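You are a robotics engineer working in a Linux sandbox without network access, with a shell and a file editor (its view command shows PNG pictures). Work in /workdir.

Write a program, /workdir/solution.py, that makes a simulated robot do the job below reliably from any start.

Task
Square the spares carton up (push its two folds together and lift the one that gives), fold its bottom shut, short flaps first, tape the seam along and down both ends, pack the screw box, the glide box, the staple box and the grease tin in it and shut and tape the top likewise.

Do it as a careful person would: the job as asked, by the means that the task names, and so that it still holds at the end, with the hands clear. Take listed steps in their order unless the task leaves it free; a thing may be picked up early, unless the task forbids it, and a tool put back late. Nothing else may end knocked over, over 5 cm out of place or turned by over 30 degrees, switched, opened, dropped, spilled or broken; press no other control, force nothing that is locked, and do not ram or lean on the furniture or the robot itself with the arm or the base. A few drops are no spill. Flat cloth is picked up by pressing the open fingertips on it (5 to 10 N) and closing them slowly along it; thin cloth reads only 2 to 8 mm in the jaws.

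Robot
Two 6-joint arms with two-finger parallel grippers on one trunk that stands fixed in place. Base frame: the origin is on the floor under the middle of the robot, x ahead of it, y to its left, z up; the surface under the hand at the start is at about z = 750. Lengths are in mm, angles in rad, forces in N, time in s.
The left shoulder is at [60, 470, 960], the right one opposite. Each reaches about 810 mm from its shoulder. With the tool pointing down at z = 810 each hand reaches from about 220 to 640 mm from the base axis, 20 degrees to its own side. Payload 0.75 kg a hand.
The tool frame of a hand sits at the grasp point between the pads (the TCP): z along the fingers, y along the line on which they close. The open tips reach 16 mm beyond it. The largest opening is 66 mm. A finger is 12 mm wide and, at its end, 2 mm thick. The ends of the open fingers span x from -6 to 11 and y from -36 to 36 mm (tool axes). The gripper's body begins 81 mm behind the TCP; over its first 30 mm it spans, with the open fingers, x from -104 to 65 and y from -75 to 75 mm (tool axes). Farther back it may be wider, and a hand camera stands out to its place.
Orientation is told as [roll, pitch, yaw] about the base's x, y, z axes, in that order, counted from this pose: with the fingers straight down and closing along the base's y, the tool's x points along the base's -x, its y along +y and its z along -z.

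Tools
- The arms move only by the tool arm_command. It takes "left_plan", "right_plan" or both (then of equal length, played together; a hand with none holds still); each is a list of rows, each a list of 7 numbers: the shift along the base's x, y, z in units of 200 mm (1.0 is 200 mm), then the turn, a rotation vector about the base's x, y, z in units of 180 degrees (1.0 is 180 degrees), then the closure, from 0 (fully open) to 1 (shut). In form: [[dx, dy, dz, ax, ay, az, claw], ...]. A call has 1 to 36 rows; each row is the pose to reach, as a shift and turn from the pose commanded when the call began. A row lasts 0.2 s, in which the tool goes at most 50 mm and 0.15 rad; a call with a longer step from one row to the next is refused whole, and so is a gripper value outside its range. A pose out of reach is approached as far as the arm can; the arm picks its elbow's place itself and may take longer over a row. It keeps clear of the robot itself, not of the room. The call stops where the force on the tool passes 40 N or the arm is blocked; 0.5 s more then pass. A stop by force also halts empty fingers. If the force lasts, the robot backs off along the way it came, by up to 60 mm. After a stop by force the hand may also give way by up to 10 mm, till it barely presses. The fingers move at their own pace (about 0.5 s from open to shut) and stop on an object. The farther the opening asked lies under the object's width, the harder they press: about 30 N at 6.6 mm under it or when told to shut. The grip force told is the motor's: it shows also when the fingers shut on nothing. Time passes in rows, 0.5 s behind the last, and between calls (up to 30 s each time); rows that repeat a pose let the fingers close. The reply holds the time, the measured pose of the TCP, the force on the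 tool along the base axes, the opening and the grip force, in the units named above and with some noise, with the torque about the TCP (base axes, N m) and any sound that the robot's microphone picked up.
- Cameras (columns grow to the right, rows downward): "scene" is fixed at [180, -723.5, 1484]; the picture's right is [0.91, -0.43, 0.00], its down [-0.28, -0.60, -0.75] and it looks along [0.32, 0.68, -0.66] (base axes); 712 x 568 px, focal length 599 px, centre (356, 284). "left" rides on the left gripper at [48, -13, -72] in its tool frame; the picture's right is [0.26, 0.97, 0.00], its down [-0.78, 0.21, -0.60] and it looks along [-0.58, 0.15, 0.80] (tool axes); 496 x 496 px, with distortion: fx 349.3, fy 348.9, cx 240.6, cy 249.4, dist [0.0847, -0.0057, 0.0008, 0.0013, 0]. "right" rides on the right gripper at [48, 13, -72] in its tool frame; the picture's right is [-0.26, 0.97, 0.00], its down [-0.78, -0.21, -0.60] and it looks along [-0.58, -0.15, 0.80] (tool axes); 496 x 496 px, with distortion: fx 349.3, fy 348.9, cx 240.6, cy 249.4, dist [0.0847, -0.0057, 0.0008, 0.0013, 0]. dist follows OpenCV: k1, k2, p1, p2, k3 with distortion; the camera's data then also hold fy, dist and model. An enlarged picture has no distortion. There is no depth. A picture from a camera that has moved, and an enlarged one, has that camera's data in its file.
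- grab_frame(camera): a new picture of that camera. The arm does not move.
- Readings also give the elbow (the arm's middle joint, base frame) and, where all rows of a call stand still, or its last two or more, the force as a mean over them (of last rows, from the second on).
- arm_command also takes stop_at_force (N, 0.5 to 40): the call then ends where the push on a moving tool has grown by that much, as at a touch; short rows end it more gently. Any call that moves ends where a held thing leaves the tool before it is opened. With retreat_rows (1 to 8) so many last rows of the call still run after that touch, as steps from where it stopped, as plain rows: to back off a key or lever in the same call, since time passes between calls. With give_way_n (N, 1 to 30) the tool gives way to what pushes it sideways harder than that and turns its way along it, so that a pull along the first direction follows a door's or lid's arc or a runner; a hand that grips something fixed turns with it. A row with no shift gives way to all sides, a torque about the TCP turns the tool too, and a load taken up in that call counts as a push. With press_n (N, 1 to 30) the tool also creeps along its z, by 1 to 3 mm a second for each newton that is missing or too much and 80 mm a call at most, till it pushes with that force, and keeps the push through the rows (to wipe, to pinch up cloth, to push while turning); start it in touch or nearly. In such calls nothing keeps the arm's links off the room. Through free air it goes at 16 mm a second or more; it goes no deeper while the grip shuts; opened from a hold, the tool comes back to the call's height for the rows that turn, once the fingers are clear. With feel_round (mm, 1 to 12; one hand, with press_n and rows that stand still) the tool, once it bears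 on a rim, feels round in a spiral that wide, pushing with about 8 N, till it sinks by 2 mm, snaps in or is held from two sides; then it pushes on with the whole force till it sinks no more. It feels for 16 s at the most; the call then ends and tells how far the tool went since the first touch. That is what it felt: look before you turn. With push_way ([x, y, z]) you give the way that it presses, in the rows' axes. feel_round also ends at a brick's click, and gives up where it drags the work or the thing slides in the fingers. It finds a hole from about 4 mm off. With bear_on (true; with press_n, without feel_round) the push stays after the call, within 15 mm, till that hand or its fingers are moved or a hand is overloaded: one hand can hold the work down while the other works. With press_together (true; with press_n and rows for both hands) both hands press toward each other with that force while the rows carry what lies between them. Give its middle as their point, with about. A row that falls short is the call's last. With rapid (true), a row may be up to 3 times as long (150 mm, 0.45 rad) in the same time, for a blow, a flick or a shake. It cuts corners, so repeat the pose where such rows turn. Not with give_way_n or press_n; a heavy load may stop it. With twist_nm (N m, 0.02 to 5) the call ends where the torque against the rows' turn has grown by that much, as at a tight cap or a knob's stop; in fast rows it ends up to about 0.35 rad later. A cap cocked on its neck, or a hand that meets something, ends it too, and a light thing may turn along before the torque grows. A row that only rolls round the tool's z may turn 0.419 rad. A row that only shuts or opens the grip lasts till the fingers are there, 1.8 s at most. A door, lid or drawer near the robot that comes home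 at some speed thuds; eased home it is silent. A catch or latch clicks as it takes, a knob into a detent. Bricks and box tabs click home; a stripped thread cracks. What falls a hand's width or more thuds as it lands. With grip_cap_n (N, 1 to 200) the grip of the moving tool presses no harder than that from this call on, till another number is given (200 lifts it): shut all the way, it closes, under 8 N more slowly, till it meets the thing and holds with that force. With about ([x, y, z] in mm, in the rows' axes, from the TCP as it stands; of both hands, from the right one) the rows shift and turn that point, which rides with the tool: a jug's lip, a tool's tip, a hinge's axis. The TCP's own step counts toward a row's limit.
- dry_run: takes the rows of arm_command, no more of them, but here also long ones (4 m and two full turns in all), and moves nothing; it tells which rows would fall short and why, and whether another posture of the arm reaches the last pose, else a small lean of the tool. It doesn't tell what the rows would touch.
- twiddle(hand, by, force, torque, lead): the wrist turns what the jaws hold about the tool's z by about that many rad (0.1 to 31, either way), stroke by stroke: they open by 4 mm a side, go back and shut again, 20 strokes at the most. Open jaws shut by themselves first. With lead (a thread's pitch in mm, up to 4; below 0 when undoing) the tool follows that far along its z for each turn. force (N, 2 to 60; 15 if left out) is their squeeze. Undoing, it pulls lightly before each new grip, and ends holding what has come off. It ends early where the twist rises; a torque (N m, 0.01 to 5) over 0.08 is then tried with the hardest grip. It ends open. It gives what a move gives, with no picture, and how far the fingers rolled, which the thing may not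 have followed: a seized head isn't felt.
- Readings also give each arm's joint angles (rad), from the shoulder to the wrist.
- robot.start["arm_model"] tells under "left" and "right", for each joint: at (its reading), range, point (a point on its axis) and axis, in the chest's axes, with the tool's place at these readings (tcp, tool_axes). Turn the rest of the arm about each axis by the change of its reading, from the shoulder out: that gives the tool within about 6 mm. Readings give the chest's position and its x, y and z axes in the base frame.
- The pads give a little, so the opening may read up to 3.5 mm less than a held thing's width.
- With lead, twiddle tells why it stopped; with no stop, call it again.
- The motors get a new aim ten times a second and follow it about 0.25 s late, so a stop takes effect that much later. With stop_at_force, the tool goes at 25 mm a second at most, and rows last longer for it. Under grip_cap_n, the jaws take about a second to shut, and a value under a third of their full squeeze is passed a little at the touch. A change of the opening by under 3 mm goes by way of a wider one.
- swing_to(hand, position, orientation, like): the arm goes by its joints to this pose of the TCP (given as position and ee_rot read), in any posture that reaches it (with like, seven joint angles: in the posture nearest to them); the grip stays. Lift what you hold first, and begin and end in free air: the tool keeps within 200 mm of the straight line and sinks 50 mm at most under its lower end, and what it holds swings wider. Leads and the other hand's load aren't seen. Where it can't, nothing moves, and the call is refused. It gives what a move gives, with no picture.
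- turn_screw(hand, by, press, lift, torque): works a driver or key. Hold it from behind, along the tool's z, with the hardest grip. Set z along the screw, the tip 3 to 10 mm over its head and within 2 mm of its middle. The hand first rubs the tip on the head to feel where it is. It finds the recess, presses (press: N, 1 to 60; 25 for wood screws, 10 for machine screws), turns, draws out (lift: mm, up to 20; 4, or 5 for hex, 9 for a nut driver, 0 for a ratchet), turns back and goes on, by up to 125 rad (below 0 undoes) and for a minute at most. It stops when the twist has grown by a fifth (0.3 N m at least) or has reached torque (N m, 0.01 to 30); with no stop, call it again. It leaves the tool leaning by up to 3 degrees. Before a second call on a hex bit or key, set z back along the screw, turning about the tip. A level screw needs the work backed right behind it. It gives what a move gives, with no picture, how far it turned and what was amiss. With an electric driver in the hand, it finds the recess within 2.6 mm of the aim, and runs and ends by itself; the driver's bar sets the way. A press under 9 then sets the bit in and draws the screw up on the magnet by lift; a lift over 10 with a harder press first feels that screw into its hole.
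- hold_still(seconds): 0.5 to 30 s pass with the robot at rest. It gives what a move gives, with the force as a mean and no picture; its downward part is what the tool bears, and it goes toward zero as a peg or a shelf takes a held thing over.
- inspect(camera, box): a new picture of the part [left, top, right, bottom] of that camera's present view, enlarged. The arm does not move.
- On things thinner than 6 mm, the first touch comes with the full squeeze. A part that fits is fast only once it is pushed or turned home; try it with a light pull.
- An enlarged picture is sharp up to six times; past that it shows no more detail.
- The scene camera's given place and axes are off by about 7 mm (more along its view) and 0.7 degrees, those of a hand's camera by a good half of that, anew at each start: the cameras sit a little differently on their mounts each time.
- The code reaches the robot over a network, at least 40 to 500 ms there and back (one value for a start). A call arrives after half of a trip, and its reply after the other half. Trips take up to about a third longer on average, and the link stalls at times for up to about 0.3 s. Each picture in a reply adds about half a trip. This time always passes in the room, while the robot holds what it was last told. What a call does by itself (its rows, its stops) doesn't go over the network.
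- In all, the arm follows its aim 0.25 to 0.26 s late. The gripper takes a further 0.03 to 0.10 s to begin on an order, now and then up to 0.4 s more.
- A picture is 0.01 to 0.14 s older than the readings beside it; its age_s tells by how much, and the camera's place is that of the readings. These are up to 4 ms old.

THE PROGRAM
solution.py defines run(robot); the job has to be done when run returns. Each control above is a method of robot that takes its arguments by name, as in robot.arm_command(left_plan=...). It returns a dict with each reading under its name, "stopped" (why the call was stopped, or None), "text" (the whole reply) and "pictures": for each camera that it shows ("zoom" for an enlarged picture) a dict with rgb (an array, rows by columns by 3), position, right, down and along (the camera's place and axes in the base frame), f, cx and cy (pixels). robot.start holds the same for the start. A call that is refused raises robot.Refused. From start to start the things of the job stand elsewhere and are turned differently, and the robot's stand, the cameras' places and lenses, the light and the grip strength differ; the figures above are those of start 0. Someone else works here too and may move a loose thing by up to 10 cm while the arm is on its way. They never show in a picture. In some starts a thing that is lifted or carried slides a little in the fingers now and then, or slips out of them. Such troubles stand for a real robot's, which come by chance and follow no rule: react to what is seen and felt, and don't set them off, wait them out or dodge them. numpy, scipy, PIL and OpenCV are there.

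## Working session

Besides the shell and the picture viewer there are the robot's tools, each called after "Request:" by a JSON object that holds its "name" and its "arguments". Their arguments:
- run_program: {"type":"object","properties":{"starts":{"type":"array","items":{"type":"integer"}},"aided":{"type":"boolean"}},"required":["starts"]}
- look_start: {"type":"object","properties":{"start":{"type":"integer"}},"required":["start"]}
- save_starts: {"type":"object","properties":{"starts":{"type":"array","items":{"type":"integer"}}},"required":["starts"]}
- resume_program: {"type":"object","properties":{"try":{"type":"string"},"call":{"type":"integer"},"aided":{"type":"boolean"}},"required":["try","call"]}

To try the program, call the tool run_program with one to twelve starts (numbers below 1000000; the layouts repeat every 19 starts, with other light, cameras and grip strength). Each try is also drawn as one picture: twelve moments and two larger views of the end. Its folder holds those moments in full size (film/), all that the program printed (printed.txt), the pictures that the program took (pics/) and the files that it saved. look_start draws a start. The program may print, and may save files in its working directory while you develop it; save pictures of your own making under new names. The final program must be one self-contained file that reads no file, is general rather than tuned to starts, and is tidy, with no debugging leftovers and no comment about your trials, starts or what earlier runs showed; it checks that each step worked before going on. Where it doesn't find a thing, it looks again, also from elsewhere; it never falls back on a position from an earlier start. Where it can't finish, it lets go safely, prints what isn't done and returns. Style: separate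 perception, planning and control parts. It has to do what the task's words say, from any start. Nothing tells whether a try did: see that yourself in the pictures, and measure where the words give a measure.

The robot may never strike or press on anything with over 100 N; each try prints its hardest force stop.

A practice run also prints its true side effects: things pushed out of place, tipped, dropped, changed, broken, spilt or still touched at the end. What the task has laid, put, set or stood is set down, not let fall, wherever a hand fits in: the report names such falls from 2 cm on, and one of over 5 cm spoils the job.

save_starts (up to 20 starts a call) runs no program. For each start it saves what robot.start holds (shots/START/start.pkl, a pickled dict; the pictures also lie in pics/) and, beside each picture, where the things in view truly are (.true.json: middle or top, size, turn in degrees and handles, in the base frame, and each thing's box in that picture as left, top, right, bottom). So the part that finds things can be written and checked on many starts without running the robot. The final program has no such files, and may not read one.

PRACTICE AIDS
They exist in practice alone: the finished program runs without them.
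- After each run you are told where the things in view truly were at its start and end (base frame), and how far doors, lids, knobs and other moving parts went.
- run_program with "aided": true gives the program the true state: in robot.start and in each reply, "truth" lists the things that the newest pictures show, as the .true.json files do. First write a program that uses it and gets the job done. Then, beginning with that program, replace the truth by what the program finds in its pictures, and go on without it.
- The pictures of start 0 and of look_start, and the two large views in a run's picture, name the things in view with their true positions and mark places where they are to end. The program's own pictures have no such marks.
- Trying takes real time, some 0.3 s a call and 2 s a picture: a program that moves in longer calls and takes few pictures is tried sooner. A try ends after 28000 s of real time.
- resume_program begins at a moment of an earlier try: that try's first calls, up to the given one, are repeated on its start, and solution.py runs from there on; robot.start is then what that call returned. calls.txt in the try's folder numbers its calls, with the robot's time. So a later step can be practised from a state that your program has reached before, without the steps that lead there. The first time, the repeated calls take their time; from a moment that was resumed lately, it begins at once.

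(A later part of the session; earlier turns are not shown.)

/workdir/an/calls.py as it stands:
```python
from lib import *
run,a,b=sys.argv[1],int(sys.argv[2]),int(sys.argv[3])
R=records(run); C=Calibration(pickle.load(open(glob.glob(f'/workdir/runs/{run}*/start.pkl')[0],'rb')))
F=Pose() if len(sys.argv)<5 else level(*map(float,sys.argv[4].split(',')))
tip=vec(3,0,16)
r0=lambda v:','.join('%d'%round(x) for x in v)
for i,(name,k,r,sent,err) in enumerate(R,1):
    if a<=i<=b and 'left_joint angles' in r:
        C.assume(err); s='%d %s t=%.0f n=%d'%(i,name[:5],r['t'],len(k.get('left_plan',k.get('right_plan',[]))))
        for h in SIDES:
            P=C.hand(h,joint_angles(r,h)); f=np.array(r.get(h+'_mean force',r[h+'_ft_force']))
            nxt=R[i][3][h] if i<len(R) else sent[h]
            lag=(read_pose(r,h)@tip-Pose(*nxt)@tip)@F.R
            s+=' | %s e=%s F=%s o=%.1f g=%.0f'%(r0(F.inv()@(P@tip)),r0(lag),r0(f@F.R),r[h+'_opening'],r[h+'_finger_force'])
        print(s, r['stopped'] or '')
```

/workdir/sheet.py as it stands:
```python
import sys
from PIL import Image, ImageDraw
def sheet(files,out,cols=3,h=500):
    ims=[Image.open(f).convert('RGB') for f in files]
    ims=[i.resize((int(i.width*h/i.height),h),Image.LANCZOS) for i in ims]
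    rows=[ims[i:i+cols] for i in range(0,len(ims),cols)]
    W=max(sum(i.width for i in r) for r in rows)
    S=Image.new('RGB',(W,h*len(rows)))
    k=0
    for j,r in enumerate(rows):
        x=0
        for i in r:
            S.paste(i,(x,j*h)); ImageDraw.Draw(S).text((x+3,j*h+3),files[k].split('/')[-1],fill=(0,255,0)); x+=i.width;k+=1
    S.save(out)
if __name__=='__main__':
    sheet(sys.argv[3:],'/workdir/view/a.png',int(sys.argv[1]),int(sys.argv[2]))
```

```bash
cd /workdir && echo S13; ./py an/calls.py 076_start13 37 53 434,-67,750,-83; echo; ./py an/calls.py 076_start13 63 79 434,-67,750,-83; echo;  ./py an/calls.py 076_start13 89 106 434,-67,750,-83; echo S15; ./py an/calls.py 076_start15 34 51 362,-162,750,-88.5; echo;  ./py an/calls.py 076_start15 61 78 345,-193,750,-80; echo S0;  ./py an/calls.py 076_start0 34 50 442,-150,750,-101; echo S2;  ./py an/calls.py 076_start2 34 50 341,27,750,-91; rm -f view/a.png; python3 sheet.py 3 480 runs/076_start13/v0[1-4]* runs/076_start15/v0[1-4]*
```

```text
S13
37 arm_c t=95 n=20 | -129,-2,56 e=-3,0,-4 F=2,2,4 o=0.1 g=16 | 244,-4,70 e=1,-2,-2 F=0,1,4 o=65.6 g=0 
38 arm_c t=96 n=2 | -129,-3,15 e=-2,0,-4 F=2,1,4 o=0.1 g=17 | 243,-4,31 e=0,-2,-2 F=0,3,3 o=65.6 g=0 
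39 arm_c t=98 n=5 | -129,-3,4 e=-2,0,-3 F=2,2,4 o=0.1 g=16 | 243,-3,18 e=0,-2,-2 F=0,1,5 o=65.6 g=0 
40 arm_c t=99 n=2 | -129,-4,2 e=-2,-1,-2 F=0,1,7 o=0.1 g=17 | 243,-3,14 e=0,-2,-2 F=0,3,4 o=65.6 g=0 
41 arm_c t=100 n=2 | -129,-4,2 e=-3,-1,0 F=-4,-1,12 o=0.1 g=17 | 243,-4,13 e=0,-2,0 F=1,-1,7 o=65.8 g=0 
42 arm_c t=101 n=2 | -129,-4,2 e=-3,-1,3 F=-8,-4,17 o=0.1 g=16 | 243,-3,13 e=1,-2,3 F=1,-4,15 o=65.6 g=0 
43 arm_c t=103 n=3 | -127,-4,9 e=-6,-4,-21 F=8,7,-6 o=0.1 g=16 | 243,-2,32 e=1,-10,-15 F=0,-1,-8 o=65.9 g=0 
44 arm_c t=104 n=3 | -121,-2,2 e=-7,-2,-6 F=-12,-9,5 o=0.1 g=17 | 238,-3,21 e=3,-5,-4 F=0,-7,4 o=65.9 g=0 
45 arm_c t=105 n=1 | -120,-1,2 e=-7,-1,-12 F=4,4,-1 o=0.1 g=16 | 237,1,22 e=3,-5,-6 F=2,-6,2 o=65.9 g=0 
46 arm_c t=106 n=1 | -121,-6,2 e=-8,-3,-21 F=12,9,-7 o=0.1 g=17 | 236,-2,21 e=2,-4,-11 F=0,9,-4 o=65.9 g=0 
47 arm_c t=107 n=1 | -118,-4,5 e=-8,-5,-14 F=-7,-5,0 o=0.1 g=16 | 236,-3,20 e=3,-7,-14 F=-1,11,-6 o=65.9 g=0 
48 arm_c t=108 n=1 | -118,-3,5 e=-3,-1,-4 F=-1,0,4 o=0.1 g=17 | 235,0,23 e=3,-8,-12 F=1,-4,-2 o=65.9 g=0 
49 arm_c t=110 n=3 | -114,-1,2 e=-8,-1,-7 F=-13,-8,6 o=0.1 g=16 | 229,0,24 e=2,-6,-5 F=1,-7,3 o=65.9 g=0 
50 arm_c t=112 n=9 | -112,-1,3 e=-39,25,-29 F=-13,3,-1 o=0.1 g=17 | 229,3,24 e=50,9,-10 F=18,-8,2 o=66.0 g=0 
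51 arm_c t=116 n=12 | -112,-1,3 e=-39,25,-29 F=-17,1,1 o=0.1 g=17 | 224,0,79 e=61,5,-28 F=20,-4,-11 o=66.0 g=0 
52 arm_c t=118 n=7 | -113,0,3 e=-39,25,-29 F=-15,2,0 o=0.1 g=16 | 228,-1,30 e=48,12,-6 F=18,1,4 o=66.0 g=0 
53 arm_c t=120 n=8 | -127,-7,4 e=-6,-5,-21 F=12,9,-7 o=0.1 g=16 | 241,-1,25 e=0,-5,-15 F=-2,10,-6 o=65.9 g=0 

63 arm_c t=146 n=18 | -126,-4,57 e=0,-2,-3 F=1,0,4 o=0.0 g=16 | 243,-9,71 e=0,-3,-1 F=0,2,3 o=65.9 g=0 
64 arm_c t=147 n=3 | -127,-4,17 e=0,-3,-3 F=2,1,4 o=0.0 g=16 | 242,-9,31 e=0,-3,-1 F=0,2,4 o=65.9 g=0 
65 arm_c t=149 n=5 | -127,-4,3 e=-1,-3,-3 F=1,2,4 o=0.0 g=16 | 243,-9,17 e=0,-4,-2 F=0,1,5 o=65.9 g=0 
66 arm_c t=150 n=2 | -127,-5,2 e=-1,-3,-3 F=-2,-1,7 o=0.0 g=17 | 244,-9,13 e=0,-4,-3 F=0,-1,4 o=65.9 g=0 
67 arm_c t=151 n=2 | -128,-4,2 e=-1,-3,0 F=-2,-2,12 o=0.0 g=16 | 243,-9,13 e=1,-4,0 F=1,-3,10 o=65.5 g=0 
68 arm_c t=152 n=2 | -127,-4,2 e=-2,-3,3 F=-8,-5,17 o=0.0 g=17 | 243,-9,13 e=1,-3,3 F=2,-5,14 o=65.5 g=0 
69 arm_c t=154 n=3 | -128,-4,8 e=-6,-6,-22 F=7,6,-8 o=0.0 g=16 | 244,-6,30 e=1,-9,-16 F=1,0,-8 o=66.1 g=0 
70 arm_c t=155 n=3 | -122,-1,2 e=-7,-3,-7 F=-12,-8,5 o=0.0 g=16 | 238,-5,18 e=3,-5,-4 F=1,-3,4 o=66.1 g=0 
71 arm_c t=156 n=1 | -120,-1,2 e=-6,-3,-8 F=-10,-8,3 o=0.0 g=16 | 237,-5,19 e=2,-6,-11 F=1,-1,-2 o=66.1 g=0 
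72 arm_c t=157 n=1 | -119,-2,2 e=-7,-4,-19 F=5,4,-4 o=0.0 g=16 | 235,-6,19 e=2,-7,-16 F=1,2,-7 o=66.1 g=0 
73 arm_c t=158 n=1 | -120,-3,2 e=-7,-4,-22 F=12,8,-7 o=0.0 g=16 | 235,-5,21 e=1,-6,-14 F=-1,10,-6 o=66.1 g=0 
74 arm_c t=159 n=1 | -121,-3,3 e=-11,-7,-25 F=0,1,-6 o=0.0 g=16 | 234,-5,21 e=0,-4,-9 F=-1,5,-3 o=66.1 g=0 
75 arm_c t=161 n=3 | -113,0,5 e=-7,-2,-8 F=-11,-8,4 o=0.0 g=16 | 229,-7,21 e=2,-7,-6 F=1,-7,2 o=66.1 g=0 
76 arm_c t=163 n=9 | -112,0,5 e=-39,25,-29 F=-22,-4,-1 o=0.0 g=15 | 230,-3,23 e=48,8,-9 F=18,-9,2 o=66.2 g=0 
77 arm_c t=167 n=12 | -111,2,6 e=-40,26,-29 F=-23,-4,2 o=0.0 g=16 | 222,-7,76 e=57,3,-28 F=20,-1,-10 o=66.2 g=0 
79 arm_c t=170 n=15 | -114,4,14 e=0,0,0 F=-10,-7,2 o=0.0 g=16 | 216,4,110 e=0,0,0 F=-1,4,1 o=66.1 g=0 stopped in row 8 (right hand): the arm was blocked (hand on something outside); the commanded pose is now the measured one

89 arm_c t=194 n=19 | -127,0,55 e=-1,-2,-4 F=2,2,5 o=0.0 g=18 | 243,-19,72 e=0,-1,-1 F=0,2,4 o=66.1 g=0 
90 arm_c t=196 n=3 | -128,0,15 e=-2,-3,-4 F=0,0,4 o=0.0 g=18 | 244,-19,31 e=1,-2,-2 F=0,1,4 o=66.1 g=0 
91 arm_c t=198 n=5 | -128,0,2 e=-2,-3,-5 F=0,0,4 o=0.0 g=18 | 243,-19,17 e=1,-1,-2 F=1,1,5 o=66.1 g=0 
92 arm_c t=199 n=2 | -128,0,2 e=-2,-3,-2 F=-4,-4,8 o=0.0 g=18 | 244,-19,14 e=1,-2,-2 F=1,1,4 o=66.1 g=0 
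93 arm_c t=200 n=2 | -129,0,1 e=-2,-3,0 F=-7,-5,12 o=0.0 g=18 | 243,-19,13 e=1,-2,0 F=1,0,9 o=65.9 g=0 
94 arm_c t=201 n=2 | -128,0,1 e=-3,-3,3 F=-11,-9,18 o=0.0 g=18 | 244,-19,12 e=1,-1,3 F=3,-5,16 o=65.6 g=0 
95 arm_c t=202 n=2 | -128,0,1 e=-3,-3,3 F=-10,-7,18 o=0.0 g=18 | 244,-18,13 e=1,-1,5 F=3,-8,22 o=65.2 g=0 
96 arm_c t=204 n=3 | -128,1,7 e=-7,-6,-22 F=7,6,-7 o=0.0 g=18 | 243,-19,28 e=1,-10,-16 F=0,1,-7 o=66.0 g=0 
97 arm_c t=205 n=3 | -122,3,1 e=-7,-3,-6 F=-14,-9,8 o=0.0 g=18 | 238,-17,21 e=3,-6,-5 F=1,-6,4 o=66.0 g=0 
98 arm_c t=206 n=1 | -117,3,3 e=-6,-4,-9 F=-11,-6,3 o=0.0 g=18 | 237,-16,21 e=3,-6,-13 F=0,11,-6 o=66.0 g=0 
99 arm_c t=207 n=1 | -118,1,2 e=-3,-3,-13 F=10,7,-1 o=0.0 g=18 | 236,-16,23 e=3,-6,-13 F=-1,6,-8 o=66.0 g=0 
100 arm_c t=208 n=1 | -119,0,2 e=-6,-6,-20 F=6,4,-6 o=0.0 g=18 | 235,-16,23 e=2,-4,-8 F=0,3,-1 o=66.0 g=0 
101 arm_c t=210 n=1 | -120,1,2 e=-9,-9,-21 F=-1,-1,-3 o=0.0 g=18 | 235,-17,21 e=1,-2,-3 F=1,-4,2 o=66.0 g=0 
102 arm_c t=211 n=3 | -114,6,2 e=-7,-1,-8 F=-11,-8,4 o=0.0 g=19 | 229,-18,21 e=3,-6,-5 F=2,-5,3 o=66.0 g=0 
103 arm_c t=214 n=9 | -113,8,3 e=-41,30,-28 F=-13,4,-1 o=0.0 g=18 | 228,-16,22 e=44,7,-9 F=19,-6,3 o=66.1 g=0 
104 arm_c t=217 n=12 | -113,8,3 e=-41,30,-28 F=-14,3,-2 o=0.0 g=18 | 211,-12,90 e=44,8,-16 F=16,-2,-1 o=66.0 g=0 
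106 arm_c t=221 n=15 | -113,5,2 e=-15,7,-21 F=7,11,-7 o=0.0 g=18 | 109,-6,155 e=19,6,-3 F=12,-12,6 o=66.0 g=0 
S15
34 arm_c t=97 n=18 | -124,-5,55 e=-1,-1,-5 F=2,2,4 o=0.2 g=26 | 247,-4,71 e=-1,0,-1 F=0,1,4 o=66.1 g=0 
35 arm_c t=98 n=3 | -123,-5,15 e=-1,-1,-5 F=3,1,4 o=0.2 g=26 | 246,-4,33 e=0,0,0 F=0,2,5 o=66.1 g=0 
36 arm_c t=100 n=5 | -126,-6,1 e=-4,-1,-7 F=-4,-3,3 o=0.2 g=26 | 246,-4,19 e=0,0,0 F=0,2,4 o=66.1 g=0 
37 arm_c t=102 n=2 | -126,-6,0 e=-4,-2,-4 F=-8,-5,7 o=0.2 g=26 | 246,-5,16 e=-1,0,0 F=1,2,4 o=66.1 g=0 
38 arm_c t=103 n=2 | -126,-6,0 e=-4,-2,-2 F=-11,-7,11 o=0.2 g=26 | 246,-5,13 e=-1,-1,0 F=0,2,4 o=66.1 g=0 
39 arm_c t=104 n=2 | -124,-3,0 e=-3,-1,1 F=-9,-4,14 o=0.2 g=26 | 246,-5,12 e=-1,-1,2 F=2,-1,12 o=65.6 g=0 
40 arm_c t=106 n=2 | -124,-3,0 e=-3,-1,3 F=-18,-11,16 o=0.2 g=26 | 247,-4,12 e=0,0,4 F=1,-4,21 o=65.2 g=0 
41 arm_c t=108 n=3 | -123,-3,8 e=-5,-3,-23 F=13,10,-7 o=0.2 g=26 | 247,-6,28 e=0,-8,-10 F=-1,3,-8 o=66.0 g=0 
42 arm_c t=109 n=3 | -117,-5,1 e=-7,-3,-7 F=-15,-9,7 o=0.2 g=26 | 241,-6,18 e=1,-2,-1 F=1,-1,5 o=66.0 g=0 
43 arm_c t=110 n=1 | -115,-3,1 e=-6,-3,-7 F=-15,-9,6 o=0.2 g=26 | 240,-5,19 e=1,-6,-6 F=0,1,-4 o=66.0 g=0 
44 arm_c t=111 n=1 | -116,-4,0 e=-6,-2,-19 F=14,11,-4 o=0.2 g=26 | 239,-4,19 e=0,-7,-9 F=0,-1,-6 o=66.0 g=0 
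45 arm_c t=113 n=1 | -117,-5,1 e=-8,-4,-22 F=4,3,-5 o=0.2 g=26 | 239,-4,19 e=0,-7,-9 F=0,3,-8 o=66.0 g=0 
46 arm_c t=114 n=1 | -114,-4,3 e=-8,-5,-16 F=-9,-4,1 o=0.2 g=26 | 240,-4,21 e=0,-6,-8 F=1,4,-7 o=66.0 g=0 
47 arm_c t=115 n=3 | -110,-2,0 e=-7,-1,-7 F=-16,-10,6 o=0.2 g=26 | 233,-4,21 e=1,-5,-7 F=2,10,-6 o=66.0 g=0 
48 arm_c t=118 n=9 | -108,-1,1 e=-39,27,-38 F=-20,-2,-2 o=0.2 g=25 | 234,-2,23 e=29,3,-9 F=18,7,-6 o=66.1 g=0 
49 arm_c t=122 n=12 | -78,-34,10 e=-9,-6,-28 F=9,5,-6 o=0.2 g=26 | 192,-7,88 e=3,-6,-10 F=0,0,-7 o=66.0 g=0 
50 arm_c t=124 n=7 | -78,-34,12 e=-9,-5,-27 F=8,4,-5 o=0.2 g=26 | 203,-10,33 e=-2,-1,0 F=0,3,4 o=66.0 g=0 
51 arm_c t=127 n=8 | -123,-4,3 e=-6,-4,-24 F=14,10,-5 o=0.2 g=26 | 246,-4,25 e=-2,-9,-9 F=-1,-1,-8 o=66.0 g=0 

61 arm_c t=156 n=22 | -126,-1,55 e=-2,-2,-5 F=3,2,4 o=0.1 g=26 | 245,-8,72 e=0,0,0 F=1,1,4 o=66.0 g=0 
62 arm_c t=158 n=2 | -126,-2,16 e=-2,-3,-4 F=2,1,3 o=0.1 g=26 | 245,-9,32 e=0,-1,0 F=1,2,4 o=66.0 g=0 
63 arm_c t=160 n=5 | -128,-2,0 e=-3,-3,-6 F=0,0,3 o=0.1 g=26 | 245,-9,18 e=0,-1,-1 F=1,2,4 o=66.0 g=0 
64 arm_c t=161 n=2 | -127,-2,1 e=-4,-3,-4 F=-5,-1,7 o=0.1 g=26 | 245,-9,15 e=0,-1,-1 F=1,1,5 o=66.0 g=0 
65 arm_c t=162 n=2 | -126,-1,0 e=-3,-3,-2 F=-3,-1,11 o=0.1 g=26 | 245,-8,12 e=0,-1,-1 F=1,2,4 o=66.0 g=0 
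66 arm_c t=164 n=2 | -126,-1,0 e=-3,-3,1 F=-13,-4,12 o=0.1 g=26 | 246,-9,11 e=0,-1,1 F=2,-1,12 o=65.5 g=0 
67 arm_c t=165 n=2 | -124,0,0 e=-3,-3,3 F=-22,-8,18 o=0.1 g=26 | 245,-9,11 e=1,-1,4 F=0,-7,22 o=65.2 g=0 
68 arm_c t=167 n=3 | -125,1,6 e=-7,-3,-25 F=12,5,-6 o=0.1 g=26 | 245,-10,27 e=-2,-7,-10 F=0,1,-8 o=66.1 g=0 
69 arm_c t=168 n=3 | -118,2,1 e=-7,-1,-7 F=-18,-6,7 o=0.1 g=26 | 240,-7,17 e=1,0,-1 F=2,3,5 o=66.1 g=0 
70 arm_c t=170 n=1 | -116,1,1 e=-5,-2,-15 F=7,3,0 o=0.1 g=26 | 238,-8,17 e=0,-2,-3 F=2,4,1 o=66.1 g=0 
71 arm_c t=171 n=1 | -117,0,1 e=-7,-3,-23 F=17,6,-5 o=0.1 g=26 | 238,-8,17 e=-1,-6,-6 F=-1,-1,-2 o=66.1 g=0 
72 arm_c t=172 n=1 | -118,0,1 e=-9,-4,-24 F=9,3,-4 o=0.1 g=25 | 238,-8,17 e=-2,-8,-8 F=-1,-5,-3 o=66.1 g=0 
73 arm_c t=173 n=1 | -115,1,4 e=-8,-4,-20 F=-8,-3,-2 o=0.1 g=25 | 237,-7,19 e=-3,-9,-9 F=2,4,-7 o=66.1 g=0 
74 arm_c t=175 n=3 | -111,2,0 e=-7,-1,-9 F=-16,-5,4 o=0.1 g=26 | 232,-6,18 e=0,-5,-8 F=4,9,-6 o=66.1 g=0 
75 arm_c t=178 n=9 | -110,4,2 e=-30,20,-40 F=-9,4,-3 o=0.1 g=26 | 232,-8,19 e=32,-2,-8 F=19,1,-4 o=66.2 g=0 
76 arm_c t=181 n=12 | -109,4,9 e=-29,21,-34 F=-18,2,7 o=0.1 g=25 | 228,-16,69 e=43,-16,-26 F=23,-4,-27 o=66.2 g=0 
78 arm_c t=183 n=15 | -111,5,7 e=0,0,0 F=7,3,1 o=0.1 g=25 | 227,-19,72 e=0,0,0 F=-1,-1,0 o=66.1 g=0 stopped in row 3 (right hand): the force on the tool passed its limit at 40 N (the readings are from after the stop); the commanded pose is now the measured one
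S0
34 arm_c t=82 n=16 | -132,-33,51 e=-4,-3,-9 F=-7,-10,3 o=0.2 g=23 | 240,-30,73 e=0,-1,1 F=-1,2,4 o=66.1 g=0 
35 arm_c t=83 n=2 | -131,-32,15 e=-3,-2,-5 F=1,1,4 o=0.2 g=23 | 240,-30,32 e=0,-1,0 F=-1,2,5 o=66.1 g=0 
36 arm_c t=84 n=5 | -132,-33,1 e=-4,-4,-6 F=-10,-12,8 o=0.2 g=23 | 241,-30,20 e=0,-1,0 F=1,3,4 o=66.1 g=0 
37 arm_c t=86 n=2 | -133,-33,1 e=-4,-3,-3 F=-13,-16,12 o=0.2 g=23 | 241,-31,16 e=0,-1,0 F=-1,2,4 o=66.1 g=0 
38 arm_c t=86 n=2 | -132,-32,2 e=-4,-3,0 F=-8,-9,12 o=0.2 g=23 | 241,-31,13 e=0,-1,0 F=0,1,6 o=66.1 g=0 
39 arm_c t=88 n=2 | -132,-32,1 e=-4,-3,2 F=-15,-18,17 o=0.2 g=24 | 241,-29,13 e=0,0,3 F=3,-3,20 o=65.3 g=0 
40 arm_c t=89 n=3 | -131,-31,7 e=-7,-7,-28 F=6,8,-7 o=0.2 g=23 | 241,-29,32 e=2,-8,-9 F=-1,-1,-8 o=65.7 g=0 
41 arm_c t=90 n=3 | -124,-28,2 e=-7,-2,-7 F=-11,-14,7 o=0.2 g=24 | 235,-31,21 e=3,-6,-2 F=2,-7,4 o=65.7 g=0 
42 arm_c t=91 n=1 | -124,-28,1 e=-9,0,-7 F=-11,-14,4 o=0.2 g=23 | 234,-31,21 e=3,-7,-4 F=2,-3,2 o=65.7 g=0 
43 arm_c t=92 n=1 | -125,-27,2 e=-10,1,-8 F=-11,-14,4 o=0.2 g=23 | 234,-28,21 e=3,-7,-4 F=2,-5,-1 o=65.7 g=0 
44 arm_c t=92 n=1 | -124,-27,1 e=-12,3,-10 F=-5,-3,3 o=0.2 g=24 | 233,-28,21 e=2,-3,-4 F=0,5,-1 o=65.7 g=0 
45 arm_c t=93 n=1 | -115,-38,1 e=-4,-6,-17 F=2,2,-1 o=0.2 g=23 | 232,-29,21 e=0,-4,-6 F=-2,9,-4 o=65.7 g=0 
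46 arm_c t=95 n=3 | -113,-34,1 e=-9,-1,-8 F=-15,-18,6 o=0.2 g=23 | 231,-28,21 e=6,-5,-3 F=5,-6,4 o=65.7 g=0 
47 arm_c t=98 n=15 | -113,-29,2 e=-64,48,-21 F=-9,14,8 o=0.2 g=23 | 230,-28,21 e=29,4,-8 F=20,-5,1 o=65.8 g=0 
48 arm_c t=101 n=12 | -112,-29,1 e=-64,48,-21 F=-10,10,4 o=0.2 g=23 | 214,-24,87 e=30,6,-12 F=19,-3,-1 o=65.8 g=0 
50 arm_c t=106 n=17 | -113,-32,1 e=-19,4,-27 F=4,16,-4 o=0.2 g=23 | 109,-25,155 e=17,6,-4 F=14,-9,6 o=65.7 g=0 
S2
34 arm_c t=89 n=22 | -132,-3,58 e=-1,-2,-2 F=1,3,3 o=0.3 g=26 | 241,-2,71 e=2,0,-1 F=-2,2,4 o=65.8 g=0 
35 arm_c t=90 n=2 | -131,-3,18 e=-1,-2,-1 F=0,1,4 o=0.3 g=26 | 239,-3,32 e=0,-1,-1 F=-1,2,4 o=65.8 g=0 
36 arm_c t=92 n=5 | -131,-3,6 e=-1,-2,-2 F=0,1,4 o=0.3 g=26 | 239,-2,19 e=0,-1,0 F=-2,2,4 o=65.8 g=0 
37 arm_c t=93 n=2 | -132,-4,1 e=-1,-3,-2 F=-2,-2,6 o=0.3 g=25 | 239,-2,15 e=0,-1,-1 F=0,1,4 o=65.8 g=0 
38 arm_c t=94 n=2 | -131,-4,1 e=-2,-3,0 F=-4,-7,13 o=0.3 g=26 | 240,-1,15 e=0,0,1 F=4,-1,13 o=65.8 g=0 
39 arm_c t=96 n=2 | -131,-4,1 e=-2,-3,3 F=-9,-7,19 o=0.3 g=26 | 240,-1,15 e=0,0,4 F=5,-2,22 o=65.8 g=0 
40 arm_c t=97 n=3 | -131,-2,9 e=-4,-5,-14 F=4,5,-7 o=0.3 g=26 | 240,-1,33 e=5,-6,-11 F=0,0,-7 o=65.9 g=0 
41 arm_c t=98 n=3 | -126,-2,2 e=-7,-6,-4 F=-8,-7,10 o=0.3 g=25 | 235,-3,21 e=5,-6,-4 F=4,-6,4 o=65.9 g=0 
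42 arm_c t=100 n=1 | -126,-2,2 e=-9,-6,-4 F=-11,-10,13 o=0.3 g=26 | 233,0,22 e=6,-5,-6 F=3,-5,0 o=65.9 g=0 
43 arm_c t=101 n=1 | -123,0,1 e=-8,-5,-5 F=-6,-6,4 o=0.3 g=26 | 230,0,24 e=3,-4,-10 F=-4,7,-6 o=65.9 g=0 
44 arm_c t=102 n=1 | -119,0,2 e=-3,-4,-10 F=4,6,0 o=0.3 g=26 | 232,-2,23 e=2,-3,-7 F=-5,6,-6 o=65.9 g=0 
45 arm_c t=102 n=1 | -120,-1,2 e=-2,-4,-13 F=7,6,-9 o=0.3 g=26 | 232,-3,23 e=4,-6,-7 F=1,-3,-2 o=65.9 g=0 
46 arm_c t=104 n=3 | -116,0,2 e=-5,-3,-4 F=-6,-7,3 o=0.3 g=26 | 227,-1,22 e=5,-4,-4 F=5,-5,2 o=65.9 g=0 
47 arm_c t=107 n=9 | -116,3,3 e=-32,13,-17 F=-16,1,1 o=0.3 g=26 | 226,0,23 e=28,7,-15 F=18,-1,-1 o=66.0 g=0 
48 arm_c t=110 n=12 | -116,3,3 e=-31,12,-17 F=-16,1,-1 o=0.3 g=25 | 209,0,90 e=28,9,-16 F=17,-2,-2 o=65.9 g=0 
50 arm_c t=114 n=15 | -118,1,2 e=-8,8,-2 F=-4,1,5 o=0.3 g=26 | 104,1,156 e=14,7,-5 F=15,-7,3 o=65.9 g=0 
```

View /workdir/view/a.png

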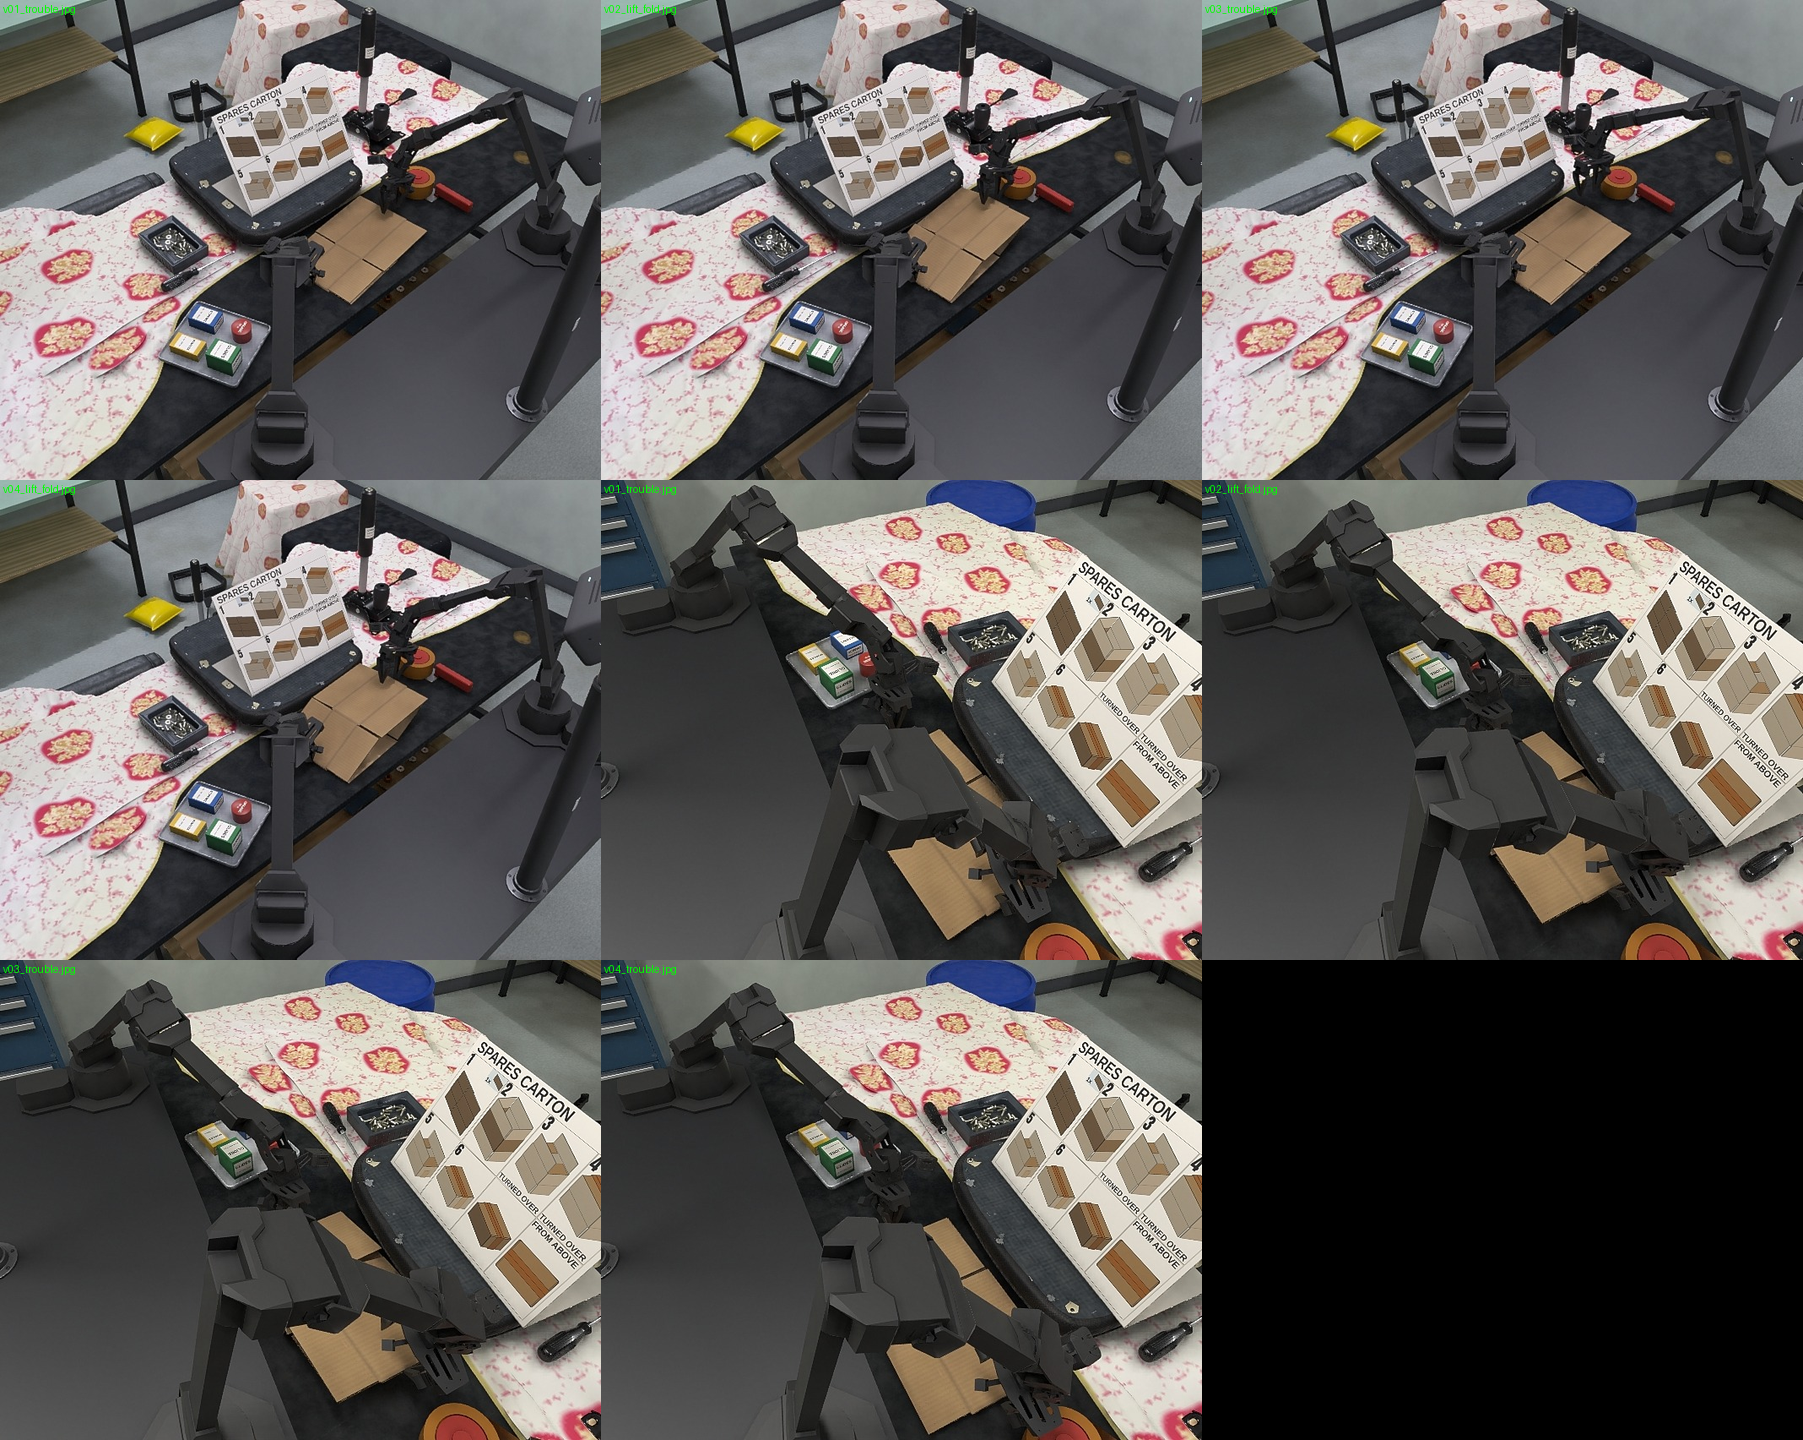

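```bash
cd /workdir && echo S0; ./py an/calls.py 076_start0 148 154 394,-164,874,-53; echo S2; ./py an/calls.py 076_start2 146 152 318,-162,874,-55; echo S13;  ./py an/calls.py 076_start13 195 201 390,-158,874,-51;  ./py an/calls.py 076_start13 206 212 397,-138,874,-44; grep -h -A3 "fold_long\|fold the" runs/074*/log.txt | cut -c1-170; rm -f view/a.png; python3 sheet.py 3 480 runs/076_start0/v*fold_[sl]* runs/076_start2/v*fold_[sl]* runs/076_start13/v*fold_l*
```

```text
S0
148 arm_c t=317 n=12 | 16,111,154 e=-1,-3,-14 F=2,1,2 o=0.2 g=24 | -17,-110,156 e=2,-1,-2 F=1,1,5 o=0.3 g=23 
149 arm_c t=318 n=2 | 13,111,103 e=-1,-2,-34 F=26,0,0 o=0.2 g=23 | -18,-110,107 e=1,-1,-1 F=1,2,4 o=0.3 g=24 
150 arm_c t=318 n=1 | 18,114,109 e=-2,-1,-14 F=-19,-1,-3 o=0.2 g=24 | -18,-110,106 e=2,-3,-4 F=0,-2,1 o=0.3 g=23 
151 arm_c t=322 n=13 | 9,63,102 e=7,50,-28 F=25,4,2 o=0.2 g=23 | -11,-52,103 e=-1,-7,-6 F=-3,-17,0 o=0.3 g=24 
152 arm_c t=324 n=7 | -6,3,81 e=1,5,-18 F=19,-3,4 o=0.2 g=24 | 0,-21,79 e=-1,-3,-2 F=-2,-13,3 o=0.3 g=23 
153 arm_c t=326 n=7 | -12,13,60 e=0,-8,4 F=5,-2,8 o=0.2 g=23 | 6,-11,54 e=-4,5,17 F=-1,1,22 o=0.3 g=23 
154 arm_c t=328 n=7 | -24,39,145 e=2,-3,-34 F=3,-1,-5 o=0.2 g=24 | 24,-38,141 e=0,-1,-16 F=-1,1,-7 o=0.3 g=23 
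S2
146 arm_c t=337 n=13 | 14,112,151 e=-2,-1,-8 F=-2,-1,3 o=0.1 g=26 | -17,-110,158 e=1,-2,-1 F=1,1,4 o=0.2 g=25 
147 arm_c t=338 n=2 | 15,110,102 e=0,-3,-6 F=1,1,5 o=0.1 g=26 | -19,-111,109 e=1,-2,1 F=2,2,4 o=0.2 g=25 
148 arm_c t=339 n=1 | 16,112,109 e=2,-4,-30 F=20,-2,0 o=0.1 g=26 | -18,-107,109 e=1,-5,-4 F=0,-6,-2 o=0.2 g=24 
149 arm_c t=342 n=12 | 11,62,100 e=9,44,-13 F=17,4,6 o=0.1 g=26 | -14,-50,106 e=-5,-8,-5 F=-2,-14,-1 o=0.2 g=24 
150 arm_c t=344 n=7 | -4,21,69 e=4,20,-3 F=-3,4,7 o=0.1 g=26 | -6,-23,83 e=-8,-7,2 F=-1,-13,11 o=0.2 g=25 
151 arm_c t=347 n=7 | -1,51,60 e=13,29,28 F=8,2,20 o=0.1 g=26 | 0,-19,55 e=-10,-2,18 F=1,-14,31 o=0.2 g=25 
152 arm_c t=349 n=7 | -25,40,145 e=1,-2,-32 F=2,-1,-6 o=0.1 g=26 | 23,-37,144 e=-1,-2,-10 F=-1,1,-5 o=0.2 g=25 
S13
195 arm_c t=438 n=18 | 16,112,155 e=-1,2,-12 F=-21,2,-6 o=0.0 g=16 | -21,-115,156 e=0,-1,-1 F=1,1,4 o=0.0 g=16 
196 arm_c t=440 n=2 | 14,112,103 e=0,2,-31 F=25,-2,0 o=0.0 g=15 | -21,-115,105 e=-1,-1,-2 F=0,1,4 o=0.0 g=17 
197 arm_c t=440 n=1 | 14,111,109 e=-1,4,-35 F=14,0,-3 o=0.0 g=16 | -20,-114,105 e=-2,-5,-11 F=0,-1,-4 o=0.0 g=16 
198 arm_c t=444 n=13 | 8,60,102 e=7,50,-27 F=13,4,0 o=0.0 g=16 | -13,-55,103 e=-1,-7,-6 F=-2,-16,1 o=0.0 g=17 
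199 arm_c t=446 n=7 | -7,9,83 e=2,15,-15 F=16,-2,5 o=0.0 g=16 | -3,-26,79 e=-3,-4,-1 F=-2,-13,7 o=0.0 g=17 
200 arm_c t=448 n=7 | -14,-2,54 e=-1,-19,7 F=10,-6,10 o=0.0 g=16 | 4,-14,53 e=-5,7,17 F=1,3,24 o=0.0 g=17 
201 arm_c t=451 n=7 | -25,36,145 e=2,-1,-33 F=10,-2,-3 o=0.0 g=16 | 23,-40,139 e=0,0,-18 F=0,2,-6 o=0.0 g=16 
206 arm_c t=462 n=15 | 10,80,151 e=-1,-3,-8 F=4,0,4 o=0.2 g=18 | -14,-83,157 e=3,0,-2 F=0,1,5 o=0.0 g=16 
207 arm_c t=463 n=2 | 10,80,103 e=-2,-1,-7 F=2,1,4 o=0.2 g=18 | -16,-83,108 e=0,0,-2 F=0,0,4 o=0.0 g=16 
208 arm_c t=464 n=1 | 13,83,115 e=-2,-1,-36 F=4,0,-6 o=0.2 g=18 | -16,-83,106 e=1,-2,-10 F=1,1,-3 o=0.0 g=16 
209 arm_c t=467 n=9 | 1,30,92 e=5,18,-2 F=4,0,6 o=0.2 g=18 | -8,-39,94 e=0,-4,-6 F=-2,-10,2 o=0.0 g=16 
210 arm_c t=469 n=6 | -7,15,68 e=5,14,6 F=3,1,9 o=0.2 g=19 | -1,-19,68 e=-2,-3,-2 F=-5,-10,3 o=0.0 g=17 
211 arm_c t=471 n=6 | -8,17,53 e=6,-2,21 F=8,-4,16 o=0.2 g=18 | 5,-14,52 e=-5,5,16 F=0,0,20 o=0.0 g=17 
212 arm_c t=473 n=7 | -28,37,144 e=-1,-3,-33 F=2,-1,-5 o=0.2 g=18 | 24,-39,141 e=0,0,-18 F=0,2,-6 o=0.0 g=18 
== fold the bottom shut 0 t=237 c=96
    fold_short_flaps done   t=257 c=106
    see carton [314,-152,748,-48,87,90,90,1,0] m=0.83 d=0.4 So | true 314,-154,874 yaw -49 lbf82 lw87 rbf83 t=262 c=110
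    short left 82
--
   TROUBLE Trouble('stopped in row 7 (right hand): the force on the tool passed its limit at 41 N (the readings are from after the stop); the commanded pose is n t=277 c=
     t=277 | l p=332,-123,965 e=0,0,0 a=0.0 F=-3,11,2 o=0.0 | r p=306,-173,954 e=0,0,0 a=0.0 F=-4,-4,5 o=0.0
    see carton [373,-110,748,-42,90,88,88,44,30] m=0.77 d=0.5 So | true 374,-114,874 yaw -42 lbf84 lw90 fbf30 bbf23 rbf84 btf7 t=296 c=125
== fold the bottom shut 1 t=296 c=125
    carry done   t=328 c=137
    see carton [322,-150,748,-49,89,88,88,24,28] m=0.76 d=0.4 So | true 322,-154,874 yaw -50 lbf85 lw90 fbf29 bbf23 rbf84 btf7 t=343 c=144
== fold the bottom shut 2 t=343 c=144
    fold_long_flaps done   t=360 c=151
    see carton [320,-150,748,-47,89,88,88,47,52] m=0.81 d=0.4 So | true 321,-153,874 yaw -48 lbf87 lw90 fbf47 bbf47 rbf87 btf7 t=364 c=155
== tape the bottom 0 t=364 c=155
    see tape gun [449,-518,750,2] m=0.85 d=0.8 | true 444,-520,779 yaw 1.0 t=370 c=157
--
== fold the top shut 0 t=1140 c=541
    fold_short_flaps done   t=1161 c=552
    see carton [319,-160,748,-60,90,90,90,-19,-15] m=0.89 d=0.6 Sc | true 320,-161,800 yaw -61 lbf90 lw90 fbf90 ltf92 ftf-17 bbf90 rbf90 btf-15 rtf83 t=1165 c=555
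    short right 82
    fold_long_flaps done   t=1200 c=570
    see carton [311,-159,749,-59,90,77,88,46,44] m=0.88 d=0.3 Sc | true 311,-162,800 yaw -60 lbf90 lw90 fbf90 ltf87 ftf47 bbf90 rbf90 btf45 rtf87 t=1204 c=574
== tape the top 0 t=1204 c=574
    see tape gun [454,-514,749,2] m=0.81 d=1.0 | true 448,-517,781 yaw 1.0 t=1210 c=576
--
== fold the bottom shut 0 t=221 c=96
    fold_short_flaps done   t=240 c=106
    see carton [390,-155,747,-48,87,90,90,-1,1] m=0.74 d=0.5 So | true 388,-156,874 yaw -48 lbf86 lw87 rbf82 t=244 c=110
    see carton [390,-156,747,-47,87,90,90,-1,1] m=0.78 d=0.4 So | true 388,-156,874 yaw -48 lbf86 lw87 rbf82 t=248 c=113
--
   TROUBLE Trouble('stopped in row 7 (right hand): the force on the tool passed its limit at 40 N (the readings are from after the stop); the commanded pose is n t=264 c=
     t=264 | l p=406,-127,964 e=0,0,0 a=0.0 F=-5,7,1 o=0.0 | r p=386,-178,957 e=0,0,0 a=0.0 F=-2,-2,3 o=0.0
    see carton [442,-119,748,-40,90,88,88,45,31] m=0.80 d=0.5 So | true 440,-120,874 yaw -40 lbf86 fbf31 lw89 bbf24 rbf84 btf7 t=283 c=128
== fold the bottom shut 1 t=283 c=128
    carry done   t=315 c=140
    see carton [394,-150,748,-50,89,88,88,25,26] m=0.82 d=0.4 So | true 392,-150,874 yaw -51 lbf85 fbf31 lw90 bbf24 rbf84 btf6 t=330 c=147
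== fold the bottom shut 2 t=330 c=147
    fold_long_flaps done   t=344 c=154
    see carton [394,-148,748,-49,89,88,88,47,45] m=0.81 d=0.4 So | true 392,-150,874 yaw -49 lbf87 fbf47 lw90 bbf47 rbf87 btf7 t=348 c=158
== tape the bottom 0 t=348 c=158
    see tape gun [502,-621,750,0] m=0.87 d=0.8 | true 495,-620,779 yaw 0.0 t=353 c=160
--
== fold the top shut 0 t=895 c=464
    fold_short_flaps done   t=913 c=475
    see carton [395,-165,749,-56,90,90,90,-20,-16] m=0.89 d=0.6 Sc | true 393,-164,800 yaw -57 lbf90 fbf90 lw90 bbf90 rbf90 ltf92 ftf-18 btf-16 rtf83 t=917 c=478
    short right 84
    fold_long_flaps done   t=949 c=493
    see carton [379,-170,749,-58,89,74,88,45,44] m=0.84 d=0.4 Sc | true 377,-171,800 yaw -59 lbf90 fbf90 lw90 bbf90 rbf90 ltf87 ftf47 btf45 rtf87 t=953 c=497
== tape the top 0 t=953 c=497
    see tape gun [505,-623,750,-1] m=0.89 d=0.8 | true 498,-623,779 yaw -2.0 t=959 c=499
```

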